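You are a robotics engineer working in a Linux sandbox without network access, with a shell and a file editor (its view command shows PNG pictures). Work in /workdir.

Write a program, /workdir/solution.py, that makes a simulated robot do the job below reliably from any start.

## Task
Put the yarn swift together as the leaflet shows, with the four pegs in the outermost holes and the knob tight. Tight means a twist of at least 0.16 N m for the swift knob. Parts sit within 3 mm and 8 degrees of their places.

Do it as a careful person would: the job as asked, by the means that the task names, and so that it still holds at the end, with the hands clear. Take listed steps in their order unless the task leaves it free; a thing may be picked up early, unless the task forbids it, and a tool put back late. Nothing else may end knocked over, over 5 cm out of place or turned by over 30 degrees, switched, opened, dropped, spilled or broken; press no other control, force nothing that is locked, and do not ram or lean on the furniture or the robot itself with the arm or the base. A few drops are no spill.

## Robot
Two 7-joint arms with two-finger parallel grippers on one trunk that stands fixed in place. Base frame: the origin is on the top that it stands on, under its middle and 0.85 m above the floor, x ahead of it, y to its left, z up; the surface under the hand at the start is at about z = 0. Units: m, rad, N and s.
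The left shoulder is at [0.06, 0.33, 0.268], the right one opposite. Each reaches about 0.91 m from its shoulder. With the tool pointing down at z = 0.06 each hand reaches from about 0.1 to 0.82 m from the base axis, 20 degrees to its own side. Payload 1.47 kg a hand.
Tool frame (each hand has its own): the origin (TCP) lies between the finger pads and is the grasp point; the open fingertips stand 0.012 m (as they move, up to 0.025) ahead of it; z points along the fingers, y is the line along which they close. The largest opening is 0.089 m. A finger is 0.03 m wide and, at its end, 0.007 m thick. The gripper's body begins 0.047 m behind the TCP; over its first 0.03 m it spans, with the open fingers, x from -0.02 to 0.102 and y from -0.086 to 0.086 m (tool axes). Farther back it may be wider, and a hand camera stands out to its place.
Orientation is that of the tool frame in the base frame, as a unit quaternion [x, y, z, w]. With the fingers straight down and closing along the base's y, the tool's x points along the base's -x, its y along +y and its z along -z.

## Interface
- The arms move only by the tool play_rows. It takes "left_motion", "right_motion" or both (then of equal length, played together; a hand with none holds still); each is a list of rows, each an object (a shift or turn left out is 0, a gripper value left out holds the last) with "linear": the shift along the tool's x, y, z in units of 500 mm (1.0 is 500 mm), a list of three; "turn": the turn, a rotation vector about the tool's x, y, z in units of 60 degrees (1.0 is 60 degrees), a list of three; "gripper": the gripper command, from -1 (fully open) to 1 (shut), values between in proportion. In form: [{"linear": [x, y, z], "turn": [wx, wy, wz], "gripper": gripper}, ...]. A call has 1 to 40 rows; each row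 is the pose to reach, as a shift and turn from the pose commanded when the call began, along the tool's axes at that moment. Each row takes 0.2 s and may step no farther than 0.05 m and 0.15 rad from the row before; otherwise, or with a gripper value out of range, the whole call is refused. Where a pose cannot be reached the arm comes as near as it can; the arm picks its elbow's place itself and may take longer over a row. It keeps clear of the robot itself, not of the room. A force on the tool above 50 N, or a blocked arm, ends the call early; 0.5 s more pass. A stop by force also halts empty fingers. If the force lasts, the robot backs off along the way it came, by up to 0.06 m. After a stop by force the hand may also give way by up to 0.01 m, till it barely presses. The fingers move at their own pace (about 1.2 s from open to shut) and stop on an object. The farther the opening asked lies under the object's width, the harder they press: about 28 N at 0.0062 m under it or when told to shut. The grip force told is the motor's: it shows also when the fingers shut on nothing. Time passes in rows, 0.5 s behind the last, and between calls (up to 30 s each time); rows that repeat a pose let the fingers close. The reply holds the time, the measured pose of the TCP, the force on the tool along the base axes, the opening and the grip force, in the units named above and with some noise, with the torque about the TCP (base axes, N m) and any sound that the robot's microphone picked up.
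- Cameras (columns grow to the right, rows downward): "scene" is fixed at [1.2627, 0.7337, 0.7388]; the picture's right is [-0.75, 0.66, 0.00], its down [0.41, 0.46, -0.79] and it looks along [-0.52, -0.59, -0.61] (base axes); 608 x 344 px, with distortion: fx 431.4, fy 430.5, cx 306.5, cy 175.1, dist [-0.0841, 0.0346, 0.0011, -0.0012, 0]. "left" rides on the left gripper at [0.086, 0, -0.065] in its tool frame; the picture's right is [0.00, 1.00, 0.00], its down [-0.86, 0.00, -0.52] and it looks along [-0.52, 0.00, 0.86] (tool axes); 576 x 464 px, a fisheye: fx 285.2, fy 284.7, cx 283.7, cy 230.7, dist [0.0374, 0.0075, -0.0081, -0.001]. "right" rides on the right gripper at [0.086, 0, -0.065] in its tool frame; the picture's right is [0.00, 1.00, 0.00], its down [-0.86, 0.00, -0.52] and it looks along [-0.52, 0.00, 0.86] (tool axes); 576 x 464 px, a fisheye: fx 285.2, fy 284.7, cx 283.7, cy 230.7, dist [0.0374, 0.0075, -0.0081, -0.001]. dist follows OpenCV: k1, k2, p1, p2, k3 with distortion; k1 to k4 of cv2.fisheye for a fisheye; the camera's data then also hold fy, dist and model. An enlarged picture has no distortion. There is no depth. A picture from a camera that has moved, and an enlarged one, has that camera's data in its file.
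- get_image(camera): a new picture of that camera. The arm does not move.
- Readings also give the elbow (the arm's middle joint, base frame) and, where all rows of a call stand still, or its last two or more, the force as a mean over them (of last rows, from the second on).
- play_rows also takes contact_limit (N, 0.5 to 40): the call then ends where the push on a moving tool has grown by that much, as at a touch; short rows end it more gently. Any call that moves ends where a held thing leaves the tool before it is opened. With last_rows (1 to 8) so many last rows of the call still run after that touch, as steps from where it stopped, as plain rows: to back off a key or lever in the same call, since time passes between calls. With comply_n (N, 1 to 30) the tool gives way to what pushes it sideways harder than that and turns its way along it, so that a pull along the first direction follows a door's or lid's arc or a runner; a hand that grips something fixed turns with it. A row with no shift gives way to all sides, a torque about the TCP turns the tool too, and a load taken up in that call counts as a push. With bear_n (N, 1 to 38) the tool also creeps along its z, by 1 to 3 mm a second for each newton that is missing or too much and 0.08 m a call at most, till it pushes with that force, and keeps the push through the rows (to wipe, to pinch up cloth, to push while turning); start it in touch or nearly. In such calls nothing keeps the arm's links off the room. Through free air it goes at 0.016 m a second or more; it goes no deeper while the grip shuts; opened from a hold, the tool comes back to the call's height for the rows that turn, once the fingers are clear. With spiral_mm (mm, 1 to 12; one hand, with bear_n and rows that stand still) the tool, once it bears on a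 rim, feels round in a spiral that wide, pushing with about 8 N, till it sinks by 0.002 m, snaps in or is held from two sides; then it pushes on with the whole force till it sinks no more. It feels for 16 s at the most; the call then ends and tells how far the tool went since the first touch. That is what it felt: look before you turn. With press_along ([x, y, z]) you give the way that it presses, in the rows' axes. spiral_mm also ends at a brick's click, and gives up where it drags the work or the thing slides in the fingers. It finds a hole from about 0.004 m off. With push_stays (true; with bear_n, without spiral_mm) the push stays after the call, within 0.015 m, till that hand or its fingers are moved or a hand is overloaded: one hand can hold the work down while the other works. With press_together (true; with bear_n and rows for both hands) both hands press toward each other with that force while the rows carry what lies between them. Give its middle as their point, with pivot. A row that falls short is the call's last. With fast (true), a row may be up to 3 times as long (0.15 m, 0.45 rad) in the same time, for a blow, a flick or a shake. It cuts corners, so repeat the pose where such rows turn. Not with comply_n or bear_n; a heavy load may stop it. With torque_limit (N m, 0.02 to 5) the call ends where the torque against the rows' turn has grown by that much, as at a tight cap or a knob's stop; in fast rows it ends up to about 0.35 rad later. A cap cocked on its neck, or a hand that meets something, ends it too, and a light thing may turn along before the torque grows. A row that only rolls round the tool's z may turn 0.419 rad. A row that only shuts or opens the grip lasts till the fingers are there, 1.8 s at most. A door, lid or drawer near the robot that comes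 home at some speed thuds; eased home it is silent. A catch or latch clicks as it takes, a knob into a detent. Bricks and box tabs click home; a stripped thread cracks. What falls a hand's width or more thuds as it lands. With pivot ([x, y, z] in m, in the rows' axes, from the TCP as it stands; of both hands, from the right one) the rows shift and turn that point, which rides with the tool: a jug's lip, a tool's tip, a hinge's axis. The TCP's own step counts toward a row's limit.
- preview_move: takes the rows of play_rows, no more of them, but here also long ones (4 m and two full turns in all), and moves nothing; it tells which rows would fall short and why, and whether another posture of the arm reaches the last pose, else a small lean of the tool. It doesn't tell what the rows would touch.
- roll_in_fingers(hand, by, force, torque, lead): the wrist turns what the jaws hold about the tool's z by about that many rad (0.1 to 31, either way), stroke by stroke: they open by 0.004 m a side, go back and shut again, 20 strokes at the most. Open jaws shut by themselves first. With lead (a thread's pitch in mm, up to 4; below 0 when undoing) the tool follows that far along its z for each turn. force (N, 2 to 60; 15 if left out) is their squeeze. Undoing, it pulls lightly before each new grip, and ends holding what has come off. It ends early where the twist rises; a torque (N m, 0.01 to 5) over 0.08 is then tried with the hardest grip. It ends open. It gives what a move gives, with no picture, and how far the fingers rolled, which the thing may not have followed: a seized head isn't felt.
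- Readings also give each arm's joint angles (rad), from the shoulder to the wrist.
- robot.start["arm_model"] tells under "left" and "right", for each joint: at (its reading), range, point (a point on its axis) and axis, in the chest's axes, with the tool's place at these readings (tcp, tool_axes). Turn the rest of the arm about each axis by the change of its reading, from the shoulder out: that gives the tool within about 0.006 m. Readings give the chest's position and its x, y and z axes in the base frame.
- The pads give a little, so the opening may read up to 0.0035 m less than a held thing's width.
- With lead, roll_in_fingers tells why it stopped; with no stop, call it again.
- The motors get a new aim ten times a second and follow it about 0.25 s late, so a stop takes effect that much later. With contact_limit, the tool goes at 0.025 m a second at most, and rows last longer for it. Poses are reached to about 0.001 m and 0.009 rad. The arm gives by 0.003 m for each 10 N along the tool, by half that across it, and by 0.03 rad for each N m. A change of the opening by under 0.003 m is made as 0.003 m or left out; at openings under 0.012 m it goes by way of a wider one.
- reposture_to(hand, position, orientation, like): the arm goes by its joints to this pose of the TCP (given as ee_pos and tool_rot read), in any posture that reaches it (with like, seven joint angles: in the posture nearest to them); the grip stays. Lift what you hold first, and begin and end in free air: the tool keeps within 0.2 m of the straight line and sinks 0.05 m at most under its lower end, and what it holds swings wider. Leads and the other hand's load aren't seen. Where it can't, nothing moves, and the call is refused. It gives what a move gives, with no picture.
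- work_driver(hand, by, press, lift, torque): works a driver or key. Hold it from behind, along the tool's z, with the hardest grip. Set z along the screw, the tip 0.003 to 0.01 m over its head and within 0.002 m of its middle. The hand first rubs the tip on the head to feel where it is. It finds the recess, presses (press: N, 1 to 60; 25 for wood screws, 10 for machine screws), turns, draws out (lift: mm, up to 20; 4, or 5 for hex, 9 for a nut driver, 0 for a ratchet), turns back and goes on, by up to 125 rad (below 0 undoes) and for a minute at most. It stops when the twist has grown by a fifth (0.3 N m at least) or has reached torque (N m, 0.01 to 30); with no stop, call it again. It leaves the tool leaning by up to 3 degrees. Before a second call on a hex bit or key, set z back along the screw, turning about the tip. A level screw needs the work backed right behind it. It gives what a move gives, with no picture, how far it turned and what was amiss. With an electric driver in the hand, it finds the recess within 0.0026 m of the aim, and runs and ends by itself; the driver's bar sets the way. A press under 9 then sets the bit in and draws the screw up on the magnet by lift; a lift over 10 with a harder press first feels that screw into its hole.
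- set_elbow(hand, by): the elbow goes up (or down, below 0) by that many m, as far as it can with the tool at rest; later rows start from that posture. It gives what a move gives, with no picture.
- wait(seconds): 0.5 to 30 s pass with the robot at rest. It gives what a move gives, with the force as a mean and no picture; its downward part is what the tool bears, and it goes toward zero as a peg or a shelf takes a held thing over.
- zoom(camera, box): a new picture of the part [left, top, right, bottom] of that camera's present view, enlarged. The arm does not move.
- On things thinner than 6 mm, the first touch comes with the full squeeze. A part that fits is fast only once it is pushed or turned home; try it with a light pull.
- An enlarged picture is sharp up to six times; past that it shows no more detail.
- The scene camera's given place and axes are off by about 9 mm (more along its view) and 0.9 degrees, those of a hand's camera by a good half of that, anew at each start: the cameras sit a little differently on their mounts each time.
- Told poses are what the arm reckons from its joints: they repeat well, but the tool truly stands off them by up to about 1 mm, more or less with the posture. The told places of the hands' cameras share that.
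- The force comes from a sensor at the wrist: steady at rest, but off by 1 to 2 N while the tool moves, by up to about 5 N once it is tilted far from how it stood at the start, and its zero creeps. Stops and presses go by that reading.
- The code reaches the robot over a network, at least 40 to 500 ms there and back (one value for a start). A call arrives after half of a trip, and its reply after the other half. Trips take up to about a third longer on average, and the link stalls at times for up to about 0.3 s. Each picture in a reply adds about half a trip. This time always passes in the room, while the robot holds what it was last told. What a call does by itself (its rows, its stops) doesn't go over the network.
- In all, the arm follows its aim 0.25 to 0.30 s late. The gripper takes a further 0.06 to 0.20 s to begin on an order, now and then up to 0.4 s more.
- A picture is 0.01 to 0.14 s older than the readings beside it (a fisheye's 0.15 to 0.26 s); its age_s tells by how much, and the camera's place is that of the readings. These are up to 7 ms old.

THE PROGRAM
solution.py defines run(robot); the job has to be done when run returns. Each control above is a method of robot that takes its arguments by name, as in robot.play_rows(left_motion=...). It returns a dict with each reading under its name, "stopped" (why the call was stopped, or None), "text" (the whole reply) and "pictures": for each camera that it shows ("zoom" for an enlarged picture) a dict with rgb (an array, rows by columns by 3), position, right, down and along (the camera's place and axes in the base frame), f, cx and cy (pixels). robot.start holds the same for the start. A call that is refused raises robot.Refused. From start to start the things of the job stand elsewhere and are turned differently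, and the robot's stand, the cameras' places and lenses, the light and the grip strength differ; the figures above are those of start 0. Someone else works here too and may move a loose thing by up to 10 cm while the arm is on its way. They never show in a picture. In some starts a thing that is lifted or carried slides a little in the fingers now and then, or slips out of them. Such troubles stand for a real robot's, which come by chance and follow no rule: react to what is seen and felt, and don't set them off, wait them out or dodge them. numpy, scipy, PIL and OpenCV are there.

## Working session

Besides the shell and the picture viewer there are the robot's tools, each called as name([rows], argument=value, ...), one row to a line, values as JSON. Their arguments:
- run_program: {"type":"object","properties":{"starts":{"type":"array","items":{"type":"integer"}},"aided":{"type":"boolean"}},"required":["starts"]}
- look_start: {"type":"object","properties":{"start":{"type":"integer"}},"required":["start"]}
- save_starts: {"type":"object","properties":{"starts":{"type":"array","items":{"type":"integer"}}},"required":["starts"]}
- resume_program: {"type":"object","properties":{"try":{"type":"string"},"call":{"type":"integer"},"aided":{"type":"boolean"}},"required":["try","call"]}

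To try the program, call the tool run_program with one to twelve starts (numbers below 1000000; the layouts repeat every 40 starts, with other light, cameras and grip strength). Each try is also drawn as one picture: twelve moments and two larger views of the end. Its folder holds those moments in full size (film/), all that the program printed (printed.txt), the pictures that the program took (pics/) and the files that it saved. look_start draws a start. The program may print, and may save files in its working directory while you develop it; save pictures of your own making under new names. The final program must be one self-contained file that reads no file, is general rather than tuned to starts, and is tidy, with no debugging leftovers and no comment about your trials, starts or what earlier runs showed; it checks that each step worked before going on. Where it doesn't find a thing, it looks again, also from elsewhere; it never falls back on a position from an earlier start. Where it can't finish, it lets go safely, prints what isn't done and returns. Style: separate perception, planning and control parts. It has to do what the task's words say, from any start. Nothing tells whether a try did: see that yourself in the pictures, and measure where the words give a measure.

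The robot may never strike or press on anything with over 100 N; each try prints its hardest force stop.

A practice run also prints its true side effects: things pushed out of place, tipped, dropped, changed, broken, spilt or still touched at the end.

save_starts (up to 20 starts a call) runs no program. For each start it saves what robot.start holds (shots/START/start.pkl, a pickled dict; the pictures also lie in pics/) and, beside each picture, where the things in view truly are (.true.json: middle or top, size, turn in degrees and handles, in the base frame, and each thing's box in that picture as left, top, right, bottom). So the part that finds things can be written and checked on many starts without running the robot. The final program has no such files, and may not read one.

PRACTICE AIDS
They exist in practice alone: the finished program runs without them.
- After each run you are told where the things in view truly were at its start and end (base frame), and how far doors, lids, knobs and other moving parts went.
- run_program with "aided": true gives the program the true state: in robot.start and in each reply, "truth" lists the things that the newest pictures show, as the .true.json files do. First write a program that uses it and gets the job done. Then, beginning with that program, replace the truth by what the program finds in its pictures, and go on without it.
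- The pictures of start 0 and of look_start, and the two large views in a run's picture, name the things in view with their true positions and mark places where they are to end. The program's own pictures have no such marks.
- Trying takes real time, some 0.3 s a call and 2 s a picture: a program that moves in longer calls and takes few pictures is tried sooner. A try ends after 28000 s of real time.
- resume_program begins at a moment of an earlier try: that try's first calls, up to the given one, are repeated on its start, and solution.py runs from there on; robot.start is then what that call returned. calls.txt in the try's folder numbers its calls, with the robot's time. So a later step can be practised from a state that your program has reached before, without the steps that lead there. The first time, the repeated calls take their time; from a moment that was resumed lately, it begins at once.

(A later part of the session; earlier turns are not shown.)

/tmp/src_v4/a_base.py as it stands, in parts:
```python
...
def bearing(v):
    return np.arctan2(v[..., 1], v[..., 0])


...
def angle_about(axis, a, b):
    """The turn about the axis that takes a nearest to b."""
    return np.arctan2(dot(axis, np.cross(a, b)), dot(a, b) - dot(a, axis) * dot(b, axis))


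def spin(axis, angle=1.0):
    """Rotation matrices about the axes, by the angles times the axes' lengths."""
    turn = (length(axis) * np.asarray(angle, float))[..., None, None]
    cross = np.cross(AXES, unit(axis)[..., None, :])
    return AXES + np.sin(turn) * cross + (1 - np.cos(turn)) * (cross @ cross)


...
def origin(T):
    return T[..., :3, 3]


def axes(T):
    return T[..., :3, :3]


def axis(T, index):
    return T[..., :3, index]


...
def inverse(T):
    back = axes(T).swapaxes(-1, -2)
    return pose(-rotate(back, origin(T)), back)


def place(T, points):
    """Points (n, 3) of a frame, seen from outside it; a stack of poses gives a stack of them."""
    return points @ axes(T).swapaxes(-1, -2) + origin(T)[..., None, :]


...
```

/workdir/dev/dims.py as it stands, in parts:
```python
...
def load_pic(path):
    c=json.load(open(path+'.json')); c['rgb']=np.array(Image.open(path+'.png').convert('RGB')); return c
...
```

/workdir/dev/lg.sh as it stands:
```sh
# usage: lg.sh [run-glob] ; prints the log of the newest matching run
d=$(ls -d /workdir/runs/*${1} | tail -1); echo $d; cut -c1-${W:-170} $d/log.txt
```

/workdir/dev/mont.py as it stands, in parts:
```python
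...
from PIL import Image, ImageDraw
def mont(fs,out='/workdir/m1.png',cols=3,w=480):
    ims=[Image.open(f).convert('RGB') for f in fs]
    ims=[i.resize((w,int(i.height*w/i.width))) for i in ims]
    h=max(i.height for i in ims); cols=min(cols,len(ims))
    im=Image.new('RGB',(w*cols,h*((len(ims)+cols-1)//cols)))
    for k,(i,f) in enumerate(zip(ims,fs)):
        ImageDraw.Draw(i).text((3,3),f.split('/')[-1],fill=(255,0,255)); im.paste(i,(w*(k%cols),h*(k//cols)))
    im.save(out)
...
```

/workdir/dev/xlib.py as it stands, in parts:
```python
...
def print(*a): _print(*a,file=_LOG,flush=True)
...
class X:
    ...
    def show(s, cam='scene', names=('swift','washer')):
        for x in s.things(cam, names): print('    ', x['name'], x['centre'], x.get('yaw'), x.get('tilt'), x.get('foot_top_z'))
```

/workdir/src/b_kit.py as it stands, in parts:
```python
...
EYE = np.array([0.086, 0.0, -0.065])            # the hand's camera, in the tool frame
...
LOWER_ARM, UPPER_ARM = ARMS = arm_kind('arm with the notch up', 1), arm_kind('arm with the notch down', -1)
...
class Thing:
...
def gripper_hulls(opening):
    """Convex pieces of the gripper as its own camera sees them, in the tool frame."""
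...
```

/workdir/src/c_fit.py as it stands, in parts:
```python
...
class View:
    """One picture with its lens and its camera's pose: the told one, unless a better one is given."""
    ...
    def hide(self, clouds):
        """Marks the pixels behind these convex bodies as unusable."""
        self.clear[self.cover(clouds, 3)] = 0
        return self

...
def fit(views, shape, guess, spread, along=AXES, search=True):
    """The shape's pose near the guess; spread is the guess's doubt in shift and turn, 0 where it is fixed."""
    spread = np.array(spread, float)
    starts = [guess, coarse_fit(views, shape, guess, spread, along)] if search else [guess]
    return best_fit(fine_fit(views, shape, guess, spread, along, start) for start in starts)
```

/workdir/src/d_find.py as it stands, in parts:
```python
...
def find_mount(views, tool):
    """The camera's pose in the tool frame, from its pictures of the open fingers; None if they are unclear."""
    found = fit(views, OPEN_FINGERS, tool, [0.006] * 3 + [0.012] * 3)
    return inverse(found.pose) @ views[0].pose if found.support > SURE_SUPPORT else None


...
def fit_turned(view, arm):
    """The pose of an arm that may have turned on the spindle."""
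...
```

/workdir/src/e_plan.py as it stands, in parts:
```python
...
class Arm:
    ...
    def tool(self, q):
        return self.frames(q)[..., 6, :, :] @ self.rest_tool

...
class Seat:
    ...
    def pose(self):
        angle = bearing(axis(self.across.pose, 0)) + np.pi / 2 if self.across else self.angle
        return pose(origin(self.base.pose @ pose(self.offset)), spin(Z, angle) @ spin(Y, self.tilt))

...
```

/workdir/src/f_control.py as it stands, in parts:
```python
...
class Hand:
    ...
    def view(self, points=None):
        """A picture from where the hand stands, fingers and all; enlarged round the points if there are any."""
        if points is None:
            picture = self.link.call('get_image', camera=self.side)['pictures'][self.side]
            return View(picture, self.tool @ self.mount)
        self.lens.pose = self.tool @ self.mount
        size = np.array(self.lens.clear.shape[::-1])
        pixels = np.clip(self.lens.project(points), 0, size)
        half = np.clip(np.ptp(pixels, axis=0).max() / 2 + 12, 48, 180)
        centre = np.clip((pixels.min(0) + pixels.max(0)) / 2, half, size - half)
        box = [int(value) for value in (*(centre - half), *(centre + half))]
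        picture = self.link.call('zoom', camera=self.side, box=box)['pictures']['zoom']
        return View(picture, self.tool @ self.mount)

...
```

run_program(starts=[244,246,252,256,265,268])

```text
start 244: the program ran to its end; ended at 766 s after 373 calls; force stops 0; side effects: none; picture: runs/032_start244/film.png
truly, at the start (base frame, m): swift arm middle [0.19, -0.235, 0.019], turned -45.0 degrees; swift arm middle [0.29, -0.417, 0.019], turned -45.0 degrees; nylon washer middle [0.281, -0.15, 0.014], turned -45.0 degrees; nylon washer middle [0.177, -0.423, 0.005], turned -126.0 degrees; swift peg middle [0.168, -0.079, 0.071], turned -45.0 degrees; swift peg middle [0.218, -0.129, 0.071], turned -45.0 degrees; swift peg middle [0.437, -0.348, 0.071], turned -45.0 degrees; swift peg middle [0.486, -0.397, 0.071], turned -45.0 degrees; swift knob middle [0.381, -0.329, 0.021], turned -56.0 degrees; parcel scale tare button middle [0.643, -0.057, 0.019], slid to -0.0 (shut 0.0, open 0.002); swift foot middle [0.327, -0.238, 0.058], turned -45.0 degrees; parcel scale middle [0.665, 0.042, 0.009], turned -45.0 degrees; label printer power switch middle [0.742, -0.12, 0.073], turned to -7.0 degrees (shut -7.0, open 7.0); swift kit board middle [0.288, -0.277, 0.016], turned -45.0 degrees; yarn swift leaflet middle [0.45, 0.253, 0.133], turned -45.0 degrees; eyelet press lever middle [0.76, -0.485, 0.299], turned to -0.0 degrees (shut 0.0, open 50.0)
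truly, at the end (base frame, m): swift arm middle [0.328, -0.238, 0.074], turned -8.0 degrees; swift arm middle [0.328, -0.238, 0.074], turned 82.0 degrees; nylon washer middle [0.328, -0.238, 0.059], turned -10.0 degrees; nylon washer middle [0.327, -0.238, 0.089], turned -10.0 degrees; swift peg middle [0.304, -0.416, 0.123], turned -142.0 degrees; swift peg middle [0.149, -0.214, 0.123], turned 17.0 degrees; swift peg middle [0.352, -0.06, 0.123], turned -27.0 degrees; swift peg middle [0.506, -0.262, 0.124], turned -91.0 degrees; swift knob middle [0.327, -0.238, 0.106], turned -22.0 degrees; swift foot middle [0.327, -0.238, 0.058], turned -45.0 degrees; swift kit board middle [0.289, -0.277, 0.016], turned -45.0 degrees; yarn swift leaflet middle [0.45, 0.253, 0.133], turned -45.0 degrees; knitting machine needle ring middle [0.115, 0.555, 0.181], turned to -0.0 degrees (shut 0.0, open 360.0); work table second drawer middle [0.127, -0.233, -0.146], slid to 0.0 (shut 0.0, open 0.296); knitting machine middle [0.143, 0.519, 0.128], turned -45.0 degrees
truly, parts that move: parcel scale tare button slides from 0 (shut) to 2 (open) mm: -0 at the start, -0 to -0 on the way, -0 at the end; label printer power switch turns from -7 (shut) to 7 (open) degrees: -7 at the start, -7 to -7 on the way, -7 at the end; eyelet press lever turns from 0 (shut) to 50 (open) degrees: -0 at the start, -0 to -0 on the way, -0 at the end; label printer lid turns from 0 (shut) to 100 (open) degrees: -0 at the start, -0 to -0 on the way, -0 at the end; work table second drawer slides from 0 (shut) to 296 (open) mm: 0 at the start, 0 to 0 on the way, 0 at the end; eyelet press ram slides from 0 (shut) to 22 (open) mm: -0 at the start, -0 to -0 on the way, -0 at the end; label printer print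 button slides from 0 (shut) to 2 (open) mm: -0 at the start, -0 to -0 on the way, -0 at the end; work table third drawer slides from 0 (shut) to 296 (open) mm: 0 at the start, 0 to 0 on the way, 0 at the end
Trying again: the part slipped out of the fingers.

start 246: the program ran to its end; ended at 760 s after 360 calls; force stops 0; side effects: none; picture: runs/032_start246/film.png
truly, at the start (base frame, m): swift arm middle [0.19, -0.235, 0.019], turned -45.0 degrees; swift arm middle [0.29, -0.417, 0.019], turned -45.0 degrees; nylon washer middle [0.281, -0.15, 0.014], turned -45.0 degrees; nylon washer middle [0.461, -0.286, 0.014], turned 121.0 degrees; swift peg middle [0.168, -0.079, 0.071], turned -45.0 degrees; swift peg middle [0.218, -0.129, 0.071], turned -45.0 degrees; swift peg middle [0.437, -0.348, 0.071], turned -45.0 degrees; swift peg middle [0.486, -0.397, 0.071], turned -45.0 degrees; swift knob middle [0.419, -0.462, 0.021], turned 102.0 degrees; parcel scale tare button middle [0.643, -0.057, 0.019], slid to -0.0 (shut 0.0, open 0.002); parcel scale middle [0.665, 0.042, 0.009], turned -45.0 degrees; swift foot middle [0.327, -0.238, 0.058], turned -45.0 degrees; yarn swift leaflet middle [0.442, 0.256, 0.133], turned -47.0 degrees; label printer power switch middle [0.742, -0.12, 0.073], turned to -7.0 degrees (shut -7.0, open 7.0); swift kit board middle [0.288, -0.277, 0.016], turned -45.0 degrees; eyelet press lever middle [0.76, -0.485, 0.299], turned to -0.0 degrees (shut 0.0, open 50.0)
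truly, at the end (base frame, m): swift arm middle [0.328, -0.238, 0.074], turned -68.0 degrees; swift arm middle [0.328, -0.238, 0.074], turned 22.0 degrees; nylon washer middle [0.328, -0.238, 0.059], turned -9.0 degrees; nylon washer middle [0.328, -0.238, 0.089], turned 145.0 degrees; swift peg middle [0.259, -0.072, 0.124], turned -77.0 degrees; swift peg middle [0.161, -0.305, 0.123], turned -180.0 degrees; swift peg middle [0.396, -0.404, 0.123], turned -63.0 degrees; swift peg middle [0.495, -0.171, 0.123], turned -76.0 degrees; swift knob middle [0.328, -0.238, 0.106], turned 174.0 degrees; swift kit board middle [0.289, -0.277, 0.016], turned -45.0 degrees; swift foot middle [0.328, -0.238, 0.058], turned -45.0 degrees; yarn swift leaflet middle [0.442, 0.256, 0.133], turned -47.0 degrees; knitting machine needle ring middle [0.117, 0.567, 0.181], turned to -0.0 degrees (shut 0.0, open 360.0); work table second drawer middle [0.127, -0.233, -0.146], slid to 0.0 (shut 0.0, open 0.296); knitting machine middle [0.143, 0.53, 0.128], turned -47.0 degrees
truly, parts that move: parcel scale tare button slides from 0 (shut) to 2 (open) mm: -0 at the start, -0 to -0 on the way, -0 at the end; label printer power switch turns from -7 (shut) to 7 (open) degrees: -7 at the start, -7 to -7 on the way, -7 at the end; eyelet press lever turns from 0 (shut) to 50 (open) degrees: -0 at the start, -0 to -0 on the way, -0 at the end; label printer lid turns from 0 (shut) to 100 (open) degrees: -0 at the start, -0 to -0 on the way, -0 at the end; work table second drawer slides from 0 (shut) to 296 (open) mm: 0 at the start, 0 to 0 on the way, 0 at the end; eyelet press ram slides from 0 (shut) to 22 (open) mm: -0 at the start, -0 to -0 on the way, -0 at the end; label printer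 print button slides from 0 (shut) to 2 (open) mm: -0 at the start, -0 to -0 on the way, -0 at the end; work table third drawer slides from 0 (shut) to 296 (open) mm: 0 at the start, 0 to 0 on the way, 0 at the end

start 252: the program ran to its end; ended at 874 s after 430 calls; force stops 0; side effects: none; picture: runs/032_start252/film.png
truly, at the start (base frame, m): swift arm middle [0.19, -0.235, 0.019], turned -45.0 degrees; swift arm middle [0.29, -0.417, 0.019], turned -45.0 degrees; nylon washer middle [0.214, -0.187, 0.014], turned -125.0 degrees; nylon washer middle [0.486, -0.481, 0.014], turned 33.0 degrees; swift peg middle [0.168, -0.079, 0.071], turned -45.0 degrees; swift peg middle [0.218, -0.129, 0.071], turned -45.0 degrees; swift peg middle [0.437, -0.348, 0.071], turned -45.0 degrees; swift peg middle [0.486, -0.397, 0.071], turned -45.0 degrees; swift knob middle [0.29, -0.535, 0.012], turned -151.0 degrees; parcel scale tare button middle [0.643, -0.057, 0.019], slid to -0.0 (shut 0.0, open 0.002); parcel scale middle [0.665, 0.042, 0.009], turned -45.0 degrees; label printer power switch middle [0.742, -0.12, 0.073], turned to -7.0 degrees (shut -7.0, open 7.0); yarn swift leaflet middle [0.443, 0.27, 0.133], turned -45.0 degrees; swift foot middle [0.327, -0.238, 0.058], turned -45.0 degrees; swift kit board middle [0.288, -0.277, 0.016], turned -45.0 degrees; label printer lid middle [0.832, -0.101, 0.095], turned to -0.0 degrees (shut 0.0, open 100.0)
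truly, at the end (base frame, m): swift arm middle [0.323, -0.236, 0.074], turned -48.0 degrees; swift arm middle [0.324, -0.236, 0.074], turned 41.0 degrees; nylon washer middle [0.324, -0.237, 0.059], turned -150.0 degrees; nylon washer middle [0.324, -0.236, 0.089], turned 121.0 degrees; swift peg middle [0.204, -0.102, 0.123], turned -176.0 degrees; swift peg middle [0.451, -0.091, 0.057], turned -177.0 degrees; swift peg middle [0.46, -0.118, 0.123], turned -60.0 degrees; swift peg middle [0.444, -0.37, 0.124], turned -57.0 degrees; swift knob middle [0.324, -0.236, 0.106], turned -143.0 degrees; swift foot middle [0.324, -0.236, 0.058], turned -49.0 degrees; swift kit board middle [0.288, -0.277, 0.016], turned -45.0 degrees; yarn swift leaflet middle [0.443, 0.27, 0.133], turned -45.0 degrees; knitting machine needle ring middle [0.108, 0.571, 0.181], turned to -0.0 degrees (shut 0.0, open 360.0); parcel scale tare button middle [0.643, -0.057, 0.019], slid to -0.0 (shut 0.0, open 0.002); work table second drawer middle [0.127, -0.233, -0.146], slid to 0.0 (shut 0.0, open 0.296); knitting machine middle [0.136, 0.535, 0.128], turned -45.0 degrees
truly, parts that move: parcel scale tare button slides from 0 (shut) to 2 (open) mm: -0 at the start, -0 to -0 on the way, -0 at the end; label printer power switch turns from -7 (shut) to 7 (open) degrees: -7 at the start, -7 to -7 on the way, -7 at the end; label printer lid turns from 0 (shut) to 100 (open) degrees: -0 at the start, -0 to -0 on the way, -0 at the end; label printer print button slides from 0 (shut) to 2 (open) mm: -0 at the start, -0 to -0 on the way, -0 at the end; work table second drawer slides from 0 (shut) to 296 (open) mm: 0 at the start, 0 to 0 on the way, 0 at the end; eyelet press lever turns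 from 0 (shut) to 50 (open) degrees: -0 at the start, -0 to -0 on the way, -0 at the end; eyelet press ram slides from 0 (shut) to 22 (open) mm: -0 at the start, -0 to -0 on the way, -0 at the end; work table third drawer slides from 0 (shut) to 296 (open) mm: 0 at the start, 0 to 0 on the way, 0 at the end

start 256: the program ran to its end; ended at 705 s after 334 calls; force stops 0; side effects: none; picture: runs/032_start256/film.png
truly, at the start (base frame, m): swift arm middle [0.75, 0.282, 0.019], turned 180.0 degrees; swift arm middle [0.55, 0.34, 0.019], turned -180.0 degrees; nylon washer middle [0.748, 0.227, 0.014], turned 70.0 degrees; nylon washer middle [0.405, 0.112, 0.012], turned 159.0 degrees; swift peg middle [0.875, 0.187, 0.071], turned 180.0 degrees; swift peg middle [0.805, 0.187, 0.071], turned 180.0 degrees; swift peg middle [0.495, 0.187, 0.071], turned 180.0 degrees; swift peg middle [0.425, 0.187, 0.071], turned 180.0 degrees; swift knob middle [0.492, 0.291, 0.021], turned -78.0 degrees; eyelet press lever middle [0.17, 0.055, 0.299], turned to -0.0 degrees (shut 0.0, open 50.0); label printer power switch middle [0.44, -0.19, 0.073], turned to -7.0 degrees (shut -7.0, open 7.0); label printer print button middle [0.345, -0.19, 0.07], slid to -0.0 (shut 0.0, open 0.002); label printer lid middle [0.39, -0.266, 0.095], turned to -0.0 degrees (shut 0.0, open 100.0); eyelet press ram middle [0.17, 0.03, 0.109], slid to -0.0 (shut 0.0, open 0.022); label printer middle [0.39, -0.205, 0.034], turned -180.0 degrees; parcel scale tare button middle [0.555, -0.164, 0.019], slid to -0.0 (shut 0.0, open 0.002)
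truly, at the end (base frame, m): swift arm middle [0.65, 0.187, 0.074], turned -143.0 degrees; swift arm middle [0.65, 0.187, 0.074], turned 127.0 degrees; nylon washer middle [0.65, 0.187, 0.059], turned 84.0 degrees; nylon washer middle [0.65, 0.187, 0.089], turned -114.0 degrees; swift peg middle [0.757, 0.042, 0.123], turned 130.0 degrees; swift peg middle [0.794, 0.296, 0.124], turned -165.0 degrees; swift peg middle [0.506, 0.079, 0.124], turned -110.0 degrees; swift peg middle [0.542, 0.331, 0.123], turned -156.0 degrees; swift knob middle [0.65, 0.187, 0.106], turned -64.0 degrees; label printer lid middle [0.39, -0.266, 0.095], turned to -0.0 degrees (shut 0.0, open 100.0); swift kit board middle [0.65, 0.242, 0.016], turned 180.0 degrees; swift foot middle [0.65, 0.187, 0.058], turned 180.0 degrees; label printer plug middle [0.23, -0.399, 0.12], turned -180.0 degrees; label printer power switch middle [0.44, -0.19, 0.073], turned to -7.0 degrees (shut -7.0, open 7.0); label printer print button middle [0.345, -0.19, 0.07], slid to -0.0 (shut 0.0, open 0.002); label printer middle [0.39, -0.205, 0.034], turned -180.0 degrees
truly, parts that move: eyelet press lever turns from 0 (shut) to 50 (open) degrees: -0 at the start, -0 to -0 on the way, -0 at the end; label printer power switch turns from -7 (shut) to 7 (open) degrees: -7 at the start, -7 to -7 on the way, -7 at the end; label printer print button slides from 0 (shut) to 2 (open) mm: -0 at the start, -0 to -0 on the way, -0 at the end; label printer lid turns from 0 (shut) to 100 (open) degrees: -0 at the start, -0 to -0 on the way, -0 at the end; eyelet press ram slides from 0 (shut) to 22 (open) mm: -0 at the start, -0 to -0 on the way, -0 at the end; parcel scale tare button slides from 0 (shut) to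 2 (open) mm: -0 at the start, -0 to -0 on the way, -0 at the end; work table second drawer slides from 0 (shut) to 296 (open) mm: 0 at the start, 0 to 0 on the way, 0 at the end; work table third drawer slides from 0 (shut) to 296 (open) mm: 0 at the start, 0 to 0 on the way, 0 at the end

start 265: the program ran to its end; ended at 1127 s after 511 calls; force stops 0; side effects: none; picture: runs/032_start265/film.png
truly, at the start (base frame, m): swift arm middle [0.75, 0.282, 0.019], turned 180.0 degrees; swift arm middle [0.55, 0.34, 0.019], turned 180.0 degrees; nylon washer middle [0.744, 0.19, 0.014], turned -89.0 degrees; nylon washer middle [0.557, 0.217, 0.014], turned -1.0 degrees; swift peg middle [0.875, 0.187, 0.071], turned 180.0 degrees; swift peg middle [0.805, 0.187, 0.071], turned 180.0 degrees; swift peg middle [0.495, 0.187, 0.071], turned 180.0 degrees; swift peg middle [0.425, 0.187, 0.071], turned 180.0 degrees; swift knob middle [0.359, 0.108, 0.016], turned 105.0 degrees; label printer power switch middle [0.44, -0.19, 0.073], turned to -7.0 degrees (shut -7.0, open 7.0); eyelet press lever middle [0.17, 0.055, 0.299], turned to -0.0 degrees (shut 0.0, open 50.0); label printer print button middle [0.345, -0.19, 0.07], slid to -0.0 (shut 0.0, open 0.002); label printer lid middle [0.39, -0.266, 0.095], turned to -0.0 degrees (shut 0.0, open 100.0); parcel scale tare button middle [0.555, -0.164, 0.019], slid to -0.0 (shut 0.0, open 0.002); swift kit board middle [0.65, 0.242, 0.016], turned 180.0 degrees; swift foot middle [0.65, 0.187, 0.058], turned 180.0 degrees
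truly, at the end (base frame, m): swift arm middle [0.65, 0.185, 0.074], turned -149.0 degrees; swift arm middle [0.65, 0.185, 0.074], turned 121.0 degrees; nylon washer middle [0.65, 0.185, 0.059], turned -120.0 degrees; nylon washer middle [0.649, 0.185, 0.089], turned 53.0 degrees; swift peg middle [0.804, 0.278, 0.124], turned -180.0 degrees; swift peg middle [0.743, 0.031, 0.123], turned 120.0 degrees; swift peg middle [0.556, 0.339, 0.123], turned -152.0 degrees; swift peg middle [0.495, 0.093, 0.123], turned -121.0 degrees; swift knob middle [0.649, 0.185, 0.106], turned 120.0 degrees; label printer lid middle [0.39, -0.266, 0.095], turned to -0.0 degrees (shut 0.0, open 100.0); swift foot middle [0.649, 0.185, 0.058], turned 180.0 degrees; label printer plug middle [0.23, -0.399, 0.12], turned -180.0 degrees; swift kit board middle [0.65, 0.241, 0.016], turned 180.0 degrees; label printer power switch middle [0.44, -0.19, 0.073], turned to -7.0 degrees (shut -7.0, open 7.0); label printer print button middle [0.345, -0.19, 0.07], slid to -0.0 (shut 0.0, open 0.002); eyelet press lever middle [0.17, 0.055, 0.299], turned to -0.0 degrees (shut 0.0, open 50.0)
truly, parts that move: label printer power switch turns from -7 (shut) to 7 (open) degrees: -7 at the start, -7 to -7 on the way, -7 at the end; eyelet press lever turns from 0 (shut) to 50 (open) degrees: -0 at the start, -0 to -0 on the way, -0 at the end; label printer print button slides from 0 (shut) to 2 (open) mm: -0 at the start, -0 to -0 on the way, -0 at the end; label printer lid turns from 0 (shut) to 100 (open) degrees: -0 at the start, -0 to -0 on the way, -0 at the end; parcel scale tare button slides from 0 (shut) to 2 (open) mm: -0 at the start, -0 to -0 on the way, -0 at the end; work table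 second drawer slides from 0 (shut) to 296 (open) mm: 0 at the start, 0 to 0 on the way, 0 at the end; work table third drawer slides from 0 (shut) to 296 (open) mm: 0 at the start, 0 to 0 on the way, 0 at the end; eyelet press ram slides from 0 (shut) to 22 (open) mm: -0 at the start, -0 to -0 on the way, -0 at the end
Trying again: the knob did not go in.

start 268: the program ran to its end; ended at 718 s after 328 calls; force stops 0; side effects: none; picture: runs/032_start268/film.png
truly, at the start (base frame, m): swift arm middle [0.75, 0.282, 0.019], turned 180.0 degrees; swift arm middle [0.55, 0.34, 0.019], turned -180.0 degrees; nylon washer middle [0.745, 0.157, 0.014], turned 180.0 degrees; nylon washer middle [0.38, 0.185, 0.014], turned 36.0 degrees; swift peg middle [0.875, 0.187, 0.071], turned 180.0 degrees; swift peg middle [0.805, 0.187, 0.071], turned 180.0 degrees; swift peg middle [0.495, 0.187, 0.071], turned 180.0 degrees; swift peg middle [0.425, 0.187, 0.071], turned 180.0 degrees; swift knob middle [0.447, 0.238, 0.021], turned -46.0 degrees; label printer power switch middle [0.44, -0.19, 0.073], turned to -7.0 degrees (shut -7.0, open 7.0); parcel scale tare button middle [0.555, -0.164, 0.019], slid to -0.0 (shut 0.0, open 0.002); label printer print button middle [0.345, -0.19, 0.07], slid to -0.0 (shut 0.0, open 0.002); label printer lid middle [0.39, -0.266, 0.095], turned to -0.0 degrees (shut 0.0, open 100.0); label printer middle [0.39, -0.205, 0.034], turned -180.0 degrees; parcel scale middle [0.61, -0.25, 0.009], turned 180.0 degrees; eyelet press lever middle [0.17, 0.055, 0.299], turned to -0.0 degrees (shut 0.0, open 50.0)
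truly, at the end (base frame, m): swift arm middle [0.65, 0.187, 0.074], turned -143.0 degrees; swift arm middle [0.65, 0.187, 0.074], turned 127.0 degrees; nylon washer middle [0.65, 0.186, 0.059], turned 156.0 degrees; nylon washer middle [0.65, 0.187, 0.089], turned 72.0 degrees; swift peg middle [0.759, 0.044, 0.123], turned 132.0 degrees; swift peg middle [0.794, 0.296, 0.123], turned -163.0 degrees; swift peg middle [0.507, 0.079, 0.124], turned -107.0 degrees; swift peg middle [0.541, 0.331, 0.123], turned -165.0 degrees; swift knob middle [0.65, 0.187, 0.106], turned -15.0 degrees; label printer lid middle [0.39, -0.266, 0.095], turned to -0.0 degrees (shut 0.0, open 100.0); swift kit board middle [0.65, 0.242, 0.016], turned 180.0 degrees; swift foot middle [0.65, 0.187, 0.058], turned 180.0 degrees; label printer plug middle [0.23, -0.399, 0.12], turned -180.0 degrees; label printer power switch middle [0.44, -0.19, 0.073], turned to -7.0 degrees (shut -7.0, open 7.0); label printer print button middle [0.345, -0.19, 0.07], slid to -0.0 (shut 0.0, open 0.002); label printer middle [0.39, -0.205, 0.034], turned -180.0 degrees
truly, parts that move: label printer power switch turns from -7 (shut) to 7 (open) degrees: -7 at the start, -7 to -7 on the way, -7 at the end; parcel scale tare button slides from 0 (shut) to 2 (open) mm: -0 at the start, -0 to -0 on the way, -0 at the end; label printer print button slides from 0 (shut) to 2 (open) mm: -0 at the start, -0 to -0 on the way, -0 at the end; label printer lid turns from 0 (shut) to 100 (open) degrees: -0 at the start, -0 to -0 on the way, -0 at the end; eyelet press lever turns from 0 (shut) to 50 (open) degrees: -0 at the start, -0 to -0 on the way, -0 at the end; work table second drawer slides from 0 (shut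) to 296 (open) mm: 0 at the start, 0 to 0 on the way, 0 at the end; eyelet press ram slides from 0 (shut) to 22 (open) mm: -0 at the start, -0 to -0 on the way, -0 at the end; work table third drawer slides from 0 (shut) to 296 (open) mm: 0 at the start, 0 to 0 on the way, 0 at the end
```

View /workdir/runs/032_start252/film.png

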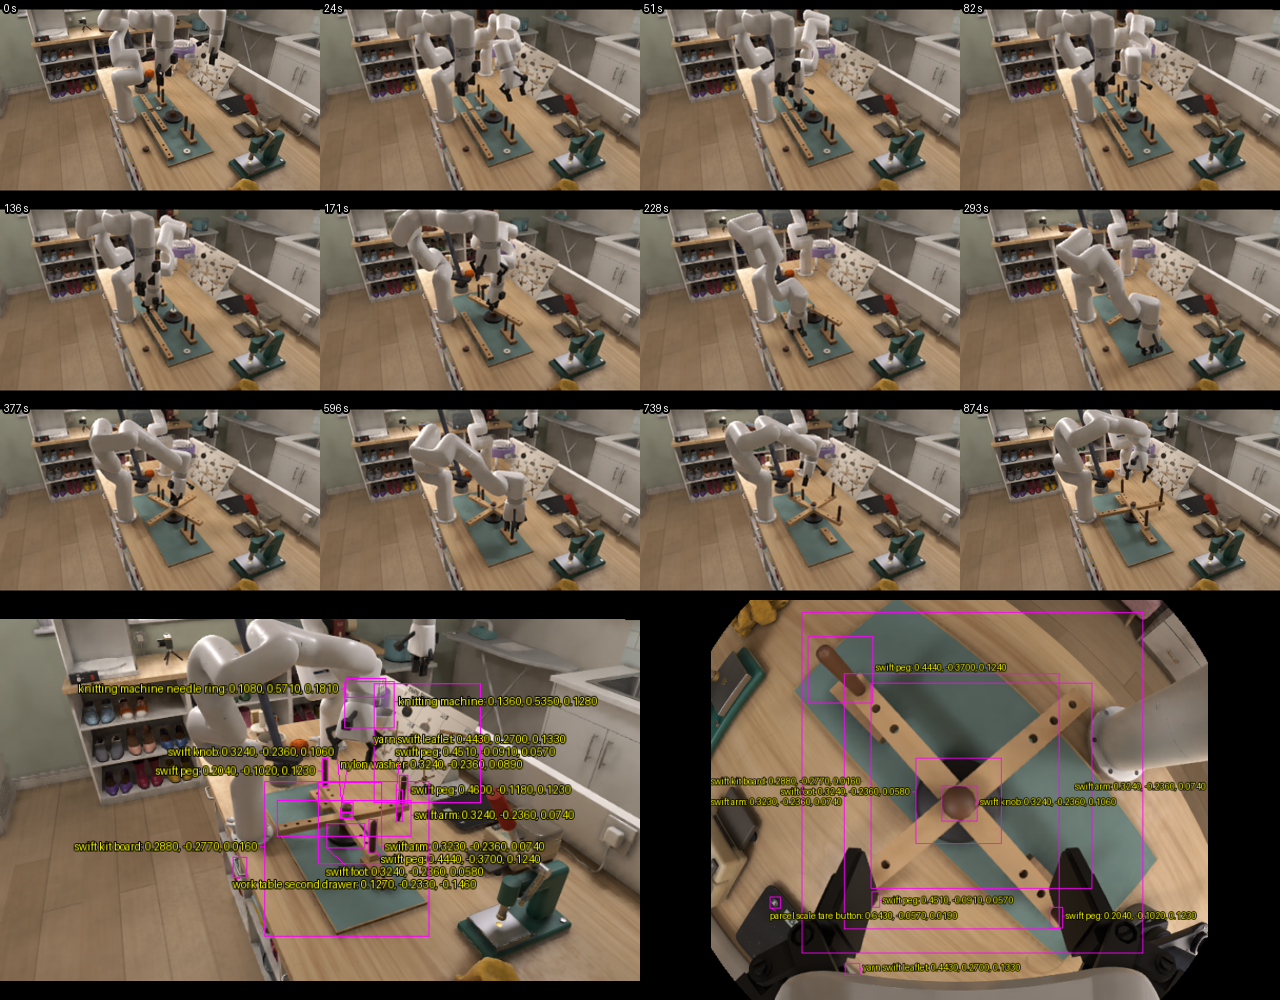

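```bash
cd /workdir; ls runs/032_start252 runs/032_start252/film; ls runs/032_start252/pics/*.png | wc -l; awk '$2>470' runs/032_start252/calls.txt | awk '{printf "%s:%d:%s ", $1,$2,substr($4,1,4)}' | cut -c1-3500; cat runs/032_start252/pics/$(ls runs/032_start252/pics | grep json | tail -1) | cut -c1-600
```

```text
runs/032_start252:
calls.txt
film
film.png
pics
printed.txt
solution.py

runs/032_start252/film:
00_0s.png
01_24s.png
02_51s.png
03_82s.png
04_136s.png
05_171s.png
06_228s.png
07_293s.png
08_377s.png
09_596s.png
10_739s.png
11_874s.png
117
231:529:roll 232:530:wait 233:530:zoom 234:532:play 235:565:roll 236:566:wait 237:567:zoom 238:569:play 239:570:wait 240:573:repo 241:574:play 242:575:wait 243:576:zoom 244:576:get_ 245:581:repo 246:583:play 247:584:wait 248:584:zoom 249:585:play 250:587:play 251:589:play 252:595:play 253:595:zoom 254:597:play 255:598:play 256:599:wait 257:600:zoom 258:601:play 259:603:repo 260:604:play 261:605:wait 262:605:zoom 263:605:get_ 264:606:zoom 265:607:play 266:608:play 267:609:play 268:611:play 269:612:wait 270:621:play 271:622:play 272:624:play 273:625:wait 274:625:zoom 275:630:play 276:632:repo 277:633:play 278:634:play 279:635:wait 280:635:zoom 281:637:play 282:643:play 283:643:zoom 284:644:play 285:646:play 286:647:wait 287:647:zoom 288:649:play 289:652:repo 290:655:play 291:656:wait 292:656:zoom 293:657:get_ 294:657:zoom 295:658:play 296:659:play 297:661:play 298:662:play 299:663:wait 300:672:play 301:674:play 302:675:play 303:677:wait 304:677:zoom 305:681:play 306:683:repo 307:685:play 308:686:play 309:687:wait 310:687:zoom 311:688:play 312:690:play 313:691:play 314:693:play 315:699:play 316:699:zoom 317:701:play 318:702:play 319:703:wait 320:704:zoom 321:706:play 322:709:repo 323:710:play 324:711:wait 325:711:zoom 326:712:get_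 327:713:zoom 328:715:play 329:716:play 330:718:play 331:719:wait 332:727:play 333:729:play 334:731:play 335:732:wait 336:732:zoom 337:738:repo 338:739:play 339:741:wait 340:741:zoom 341:742:play 342:743:play 343:750:play 344:750:zoom 345:752:play 346:753:play 347:754:wait 348:754:zoom 349:756:play 350:759:repo 351:762:play 352:763:wait 353:763:zoom 354:764:get_ 355:764:zoom 356:766:play 357:766:play 358:768:play 359:770:play 360:772:play 361:773:play 362:774:wait 363:777:play 364:778:play 365:779:play 366:780:play 367:781:wait 368:784:play 369:785:play 370:786:play 371:787:play 372:789:play 373:790:wait 374:793:play 375:794:play 376:795:play 377:797:play 378:798:wait 379:798:zoom 380:799:get_ 381:800:zoom 382:801:play 383:802:play 384:803:play 385:805:play 386:807:play 387:808:play 388:809:wait 389:812:play 390:813:play 391:814:play 392:816:play 393:817:wait 394:820:play 395:824:play 396:829:play 397:835:play 398:839:play 399:840:play 400:842:play 401:844:play 402:845:play 403:846:wait 404:846:zoom 405:849:play 406:852:repo 407:853:play 408:855:play 409:856:wait 410:857:zoom 411:858:play 412:860:wait 413:860:get_ 414:860:zoom 415:860:zoom 416:861:zoom 417:861:zoom 418:861:zoom 419:862:zoom 420:862:zoom 421:864:play 422:865:repo 423:866:play 424:867:wait 425:868:get_ 426:868:zoom 427:872:repo 428:873:wait 429:873:zoom 430:873:get_ 
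{"position": [0.3213, -0.2429, 0.3484], "right": [-1.0, 0.0003, -0.0032], "down": [0.0002, 0.9999, 0.0169], "along": [0.0032, 0.0169, -0.9999], "f": 285.2, "cx": 283.7, "cy": 230.7, "fy": 284.7, "dist": [0.0374, 0.0075, -0.0081, -0.001], "model": "fisheye", "age_s": 0.193}
```

```bash
cd /workdir && cat > dev/seq.py <<'E'
# usage: seq.py run-suffix first last [cols size] : montage of the pictures of those calls -> m1.png
import sys,glob,cv2,numpy as np
d=sorted(glob.glob('/workdir/runs/*'+sys.argv[1]))[-1]
calls=[l.split() for l in open(d+'/calls.txt')]; pc=[c for c in calls if c[3] in('zoom','get_image')]
fs=[f for f in sorted(glob.glob(d+'/pics/*.png')) if not f.split('/')[-1].startswith('000')]
want=[int(x) for x in sys.argv[2].split(',')] if ',' in sys.argv[2] else None
sel=[(c,f) for c,f in zip(pc,fs) if (int(c[0]) in want if want else int(sys.argv[2])<=int(c[0])<=int(sys.argv[3]))]
cols=int(sys.argv[4]) if len(sys.argv)>4 else 5; S=int(sys.argv[5]) if len(sys.argv)>5 else 280
ims=[]
for c,f in sel:
    im=cv2.resize(cv2.imread(f),(S,S),interpolation=cv2.INTER_AREA); cv2.putText(im,'%s %ds'%(c[0],float(c[1])),(3,16),0,.55,(255,0,255),2); ims.append(im)
ims+=[np.zeros((S,S,3),'u1')]*(-len(ims)%cols)
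cv2.imwrite('/workdir/m1.png',np.vstack([np.hstack(ims[i:i+cols]) for i in range(0,len(ims),cols)])); print(len(pc),len(fs),len(sel))
E
python3 dev/seq.py 032_start252 243,244,263,274,293,304,326,327,336,353,354,355,380,381,404,410,413,425,426,430 0 5 280
```

```text
114 114 20
```

View /workdir/m1.png

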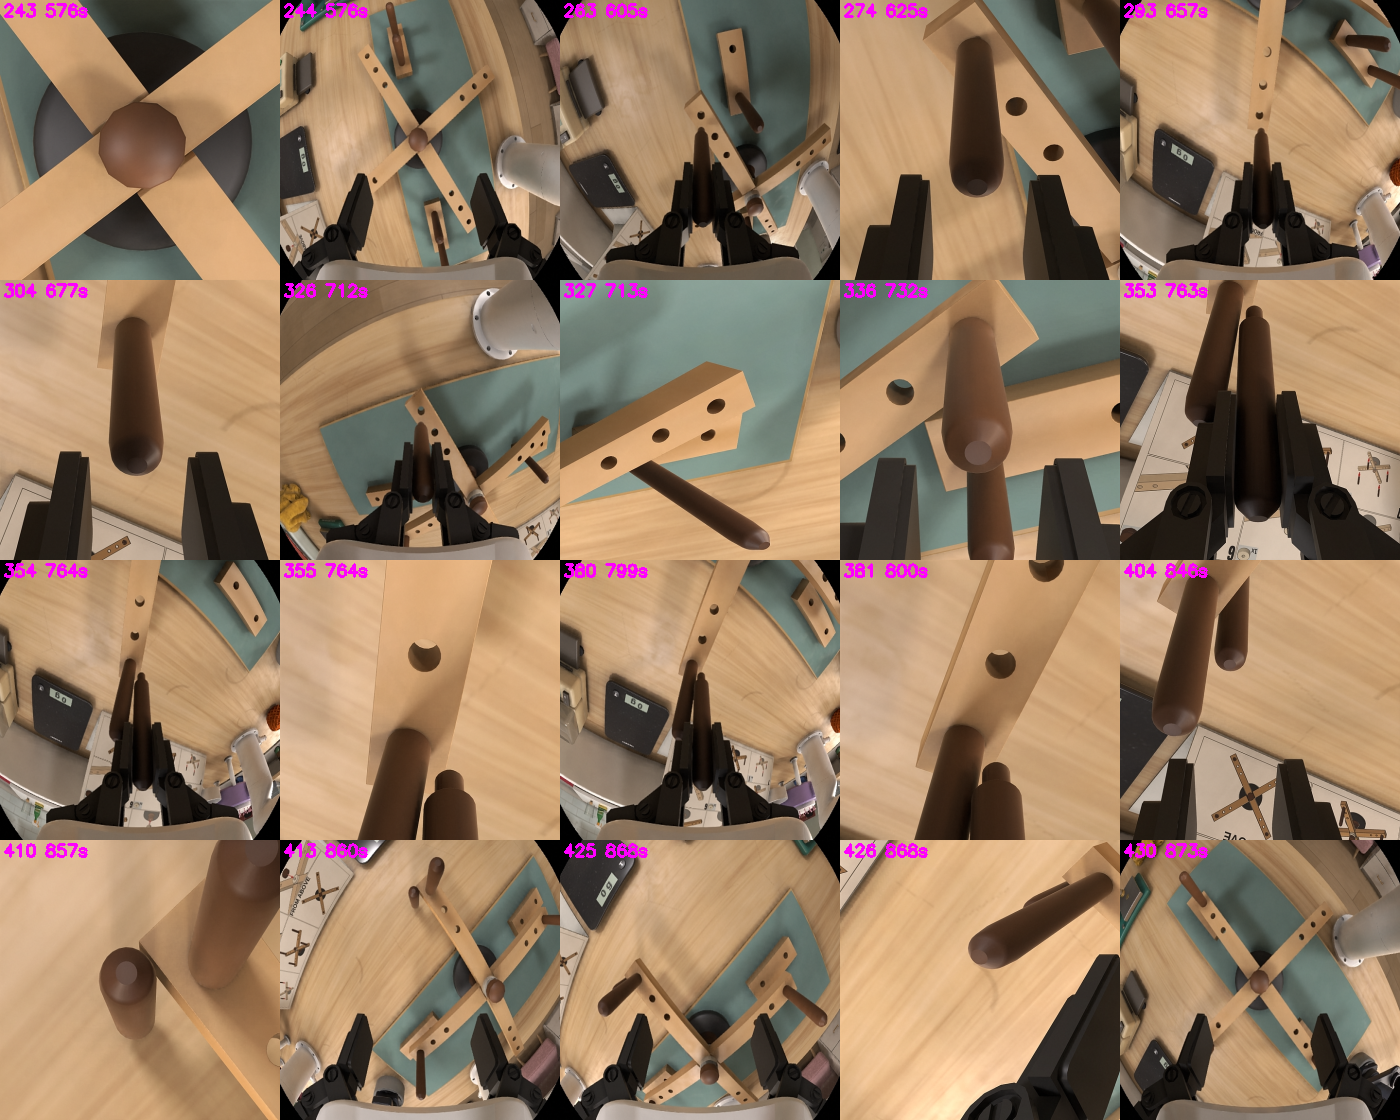

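```bash
cd /workdir && cat > dev/final_pics.py <<'E'
# views of a final-build run by call number
exec(open('/workdir/dev/show.py').read().split("if __name__")[0])
import json
class Run:
    def __init__(s,g,side):
        s.d=sorted(glob.glob('/workdir/runs/*'+g))[-1]
        calls=[l.split() for l in open(s.d+'/calls.txt')]; pc=[int(c[0]) for c in calls if c[3] in('zoom','get_image')]
        fs=[f[:-4] for f in sorted(glob.glob(s.d+'/pics/*.png')) if not f.split('/')[-1].startswith('000')]
        s.f=dict(zip(pc,fs)); lens=View(load_pic(s.d+'/pics/000_'+side)); R=np.array([[0,1,0],[-.857,0,-.515],[-.515,0,.857]]).T
        s.nominal=pose(EYE,Rotation.from_matrix(R).as_matrix()); s.mount=s.nominal
        T=lens.pose@inverse(s.nominal); k=(1,2) if side=='left' else (3,4)
        m=find_mount([View(load_pic(s.f[i]),lens.pose) for i in k],T); s.mount=m if m is not None else s.nominal
    def view(s,call,near,opening):
        p=load_pic(s.f[call]); tool=View(load_pic(s.f[near])).pose@inverse(s.nominal)
        v=View(p,tool@s.mount); v.tool=tool; return v.hide([place(tool,h) for h in gripper_hulls(opening)])
E
cat > /tmp/t37.py <<'E'
exec(open('/workdir/dev/final_pics.py').read())
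r=Run('032_start252','right'); v=r.view(326,326,0.017); print(origin(v.tool))
arm=Thing(UPPER_ARM,pose([0.3273,-0.2383,0.074],spin(Z,np.radians(67.5))))
for angle, doubt in ((0, 0.02), (0, 0.2), (0.35, 0.2), (-0.35, 0.2), (0.7, 0.15), (-0.7, 0.15)):
    g=arm.pose@pose(R=spin(Z,angle)); f=fit([v],arm.kind.shape,g,[0.0015,0.0015,0.001,0.002,0.005,doubt],axes(g))
    print(angle,'%.2f'%f.support,f.hidden,'%.1f'%np.degrees(bearing(axis(f.pose,0))))
E
python3 /tmp/t37.py; sed -n '/^def coarse/,$p' src/c_fit.py | head -75
```

```text
[ 0.27 -0.4   0.2 ]
0 0.68 False 67.7
0 0.68 False 67.7
0.35 0.68 False 67.8
-0.35 0.68 False 67.7
0.7 0.18 False 125.7
-0.7 0.08 False 10.4
def coarse_fit(views, shape, guess, spread, along):
    """Cross-entropy search for the pose whose outline has the shape's tone inside it."""
    random = np.random.default_rng(0)
    free = spread > 0
    mean, cover = np.zeros(6), np.diag(spread[free] ** 2)
    tones = [view.log @ np.float32(shape.tone) for view in views]
    for blur in np.geomspace(np.clip(0.4 * spread[:3].max(), 0.0008, 0.003), 0.0004, 6):
        changes = np.tile(mean, (500, 1))
        changes[1:, free] += random.multivariate_normal(np.zeros(free.sum()), cover, 499)
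        poses = nudged(guess, changes, along)
        scores = [-0.004 * length(changes[:, free] / spread[free]) ** 2]
        for view, tone in zip(views, tones):
            points, normals, _ = outline(view, shape, poses[0])
            if len(points) > 8:
                sigma = np.clip(blur * view.scale(origin(poses[0])), 0.8, 14)
                soft = cv2.GaussianBlur(tone, (0, 0), sigma)
                keep = np.unique(np.linspace(0, len(points) - 1, 160).astype(int))
                spots, across = view.project(place(poses, points[keep])), 1.3 * sigma * normals[keep]
                step = np.tanh((sample(soft, spots - across) - sample(soft, spots + across)) / 0.3)
                scores.append((step * sample(view.clear, spots + across) * sample(view.clear, spots - across)).mean(1))
        elite = changes[np.argsort(-sum(scores))[:30]]
        mean = elite[:10].mean(0)
        cover = 0.15 * cover + 1.2 * np.atleast_2d(np.cov(elite[:, free].T))
    return nudged(guess, mean, along)


def find_edges(view, shape, spots, normals, reach):
    """Along each normal, the offset of the best colour edge, and how far it can be trusted (0 to 1)."""
    steps = np.arange(-reach - 3, reach + 4)
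    line = spots[:, None] + steps[:, None] * normals[:, None]
    colour = sum(sample(view.rgb, line + side * quarter_turn(normals)[:, None]) for side in (-1.2, 0, 1.2)) / 3
    tone = np.log(colour + 8) @ shape.tone
    slope = length(colour[:, 3:-1] - colour[:, 1:-3])
    drop = tone[:, :-4] - tone[:, 4:]
    before, here, after = slope[:, :-2], slope[:, 1:-1], slope[:, 2:]
    trust = np.tanh(here / 14) * (0.2 + 0.8 * np.tanh(np.maximum(drop[:, 1:-1], 0) / 0.12))
    trust *= (here >= before) & (here >= after)
    best = np.argmax(trust * np.exp(-0.7 * (steps[3:-3] / reach) ** 2), 1)[:, None]
    before, here, after, trust = (np.take_along_axis(v, best, 1)[:, 0] for v in (before, here, after, trust))
    return steps[3:-3][best[:, 0]] + np.clip(0.5 * (after - before) / (2 * here - before - after + 1e-6), -1, 1), trust


FAIR_SUPPORT, GOOD_SUPPORT, SURE_SUPPORT = 0.45, 0.6, 0.72


@dataclass
class Fit:
    pose: np.ndarray
    support: float          # the share of the visible outline that lies on edges, in the worst view
    hidden: bool            # too little of the outline is in view to tell

    @property
    def good(self):
        return self.support > GOOD_SUPPORT and not self.hidden


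def best_fit(fits):
    return max(fits, key=lambda found: found.support, default=Fit(pose(), 0.0, True))


def fine_fit(views, shape, guess, spread, along, start):
    """Robust least squares from a start that is right to a few pixels, with the guess as the prior."""
    T, probes = start, np.diag(spread) * 1e-3
    for reach in (8, 6, 4, 4, 3, 3, 3):
        offset = np.concatenate([origin(T) - origin(guess), rotation_vector(T @ inverse(guess))])
        offset = (offset.reshape(2, 3) @ along).ravel() / np.where(spread > 0, spread, np.inf)
        rows, targets, shares = [np.eye(6)], [-offset], []
        for view in views:
            points, normals, marked = outline(view, shape, T)
            if len(points) < 12:
                continue
            spots = view.project(place(T, points))
            gaps, trust = find_edges(view, shape, spots, normals, reach)
            slopes = dot(view.project(place(nudged(T, probes, along), points)) - spots, normals).T * 1e3
            root = np.sqrt(trust / (1 + (gaps / (0.2 * reach)) ** 2) ** 1.5)
```

```bash
cd /workdir && cat >> /tmp/t37.py <<'E'
rng=np.random.default_rng(1)
for k in range(14):
    T=pose(origin(arm.pose)+rng.normal(0,0.0005,3),spin(Z,np.radians(67.5+180*(k%2)+rng.normal(0,0.5))))
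    f=fit_turned(v,Thing(ARMS[k//2%2],T)); print('%.2f/%.0f'%(f.support,np.degrees(angle_about(Z,axis(T,0),axis(f.pose,0)))),end='  ')
E
python3 /tmp/t37.py | tail -1; grep -n "measure_cross\|fit_turned" src/*.py
```

```text
0.67/1  0.67/-0  0.68/-0  0.94/-90  0.67/0  0.67/-0  0.70/1  0.69/1  0.68/-0  0.67/0  0.70/1  0.68/0  0.67/1  0.67/1  src/d_find.py:280:def fit_turned(view, arm):
src/f_control.py:313:    def measure_cross(self, hand, arm):
src/f_control.py:316:        found = fit_turned(self.scene.mask(hand.look(), arm, [thing for thing in cross if thing.kind in ARMS]), arm)
src/f_control.py:333:            self.measure_cross(hand, self.scene.cross()[0])
src/g_job.py:127:            return there and (not seat.across or crew.measure_cross(hand, seat.across))
src/g_job.py:129:            if not crew.measure_cross(hand, base):
```

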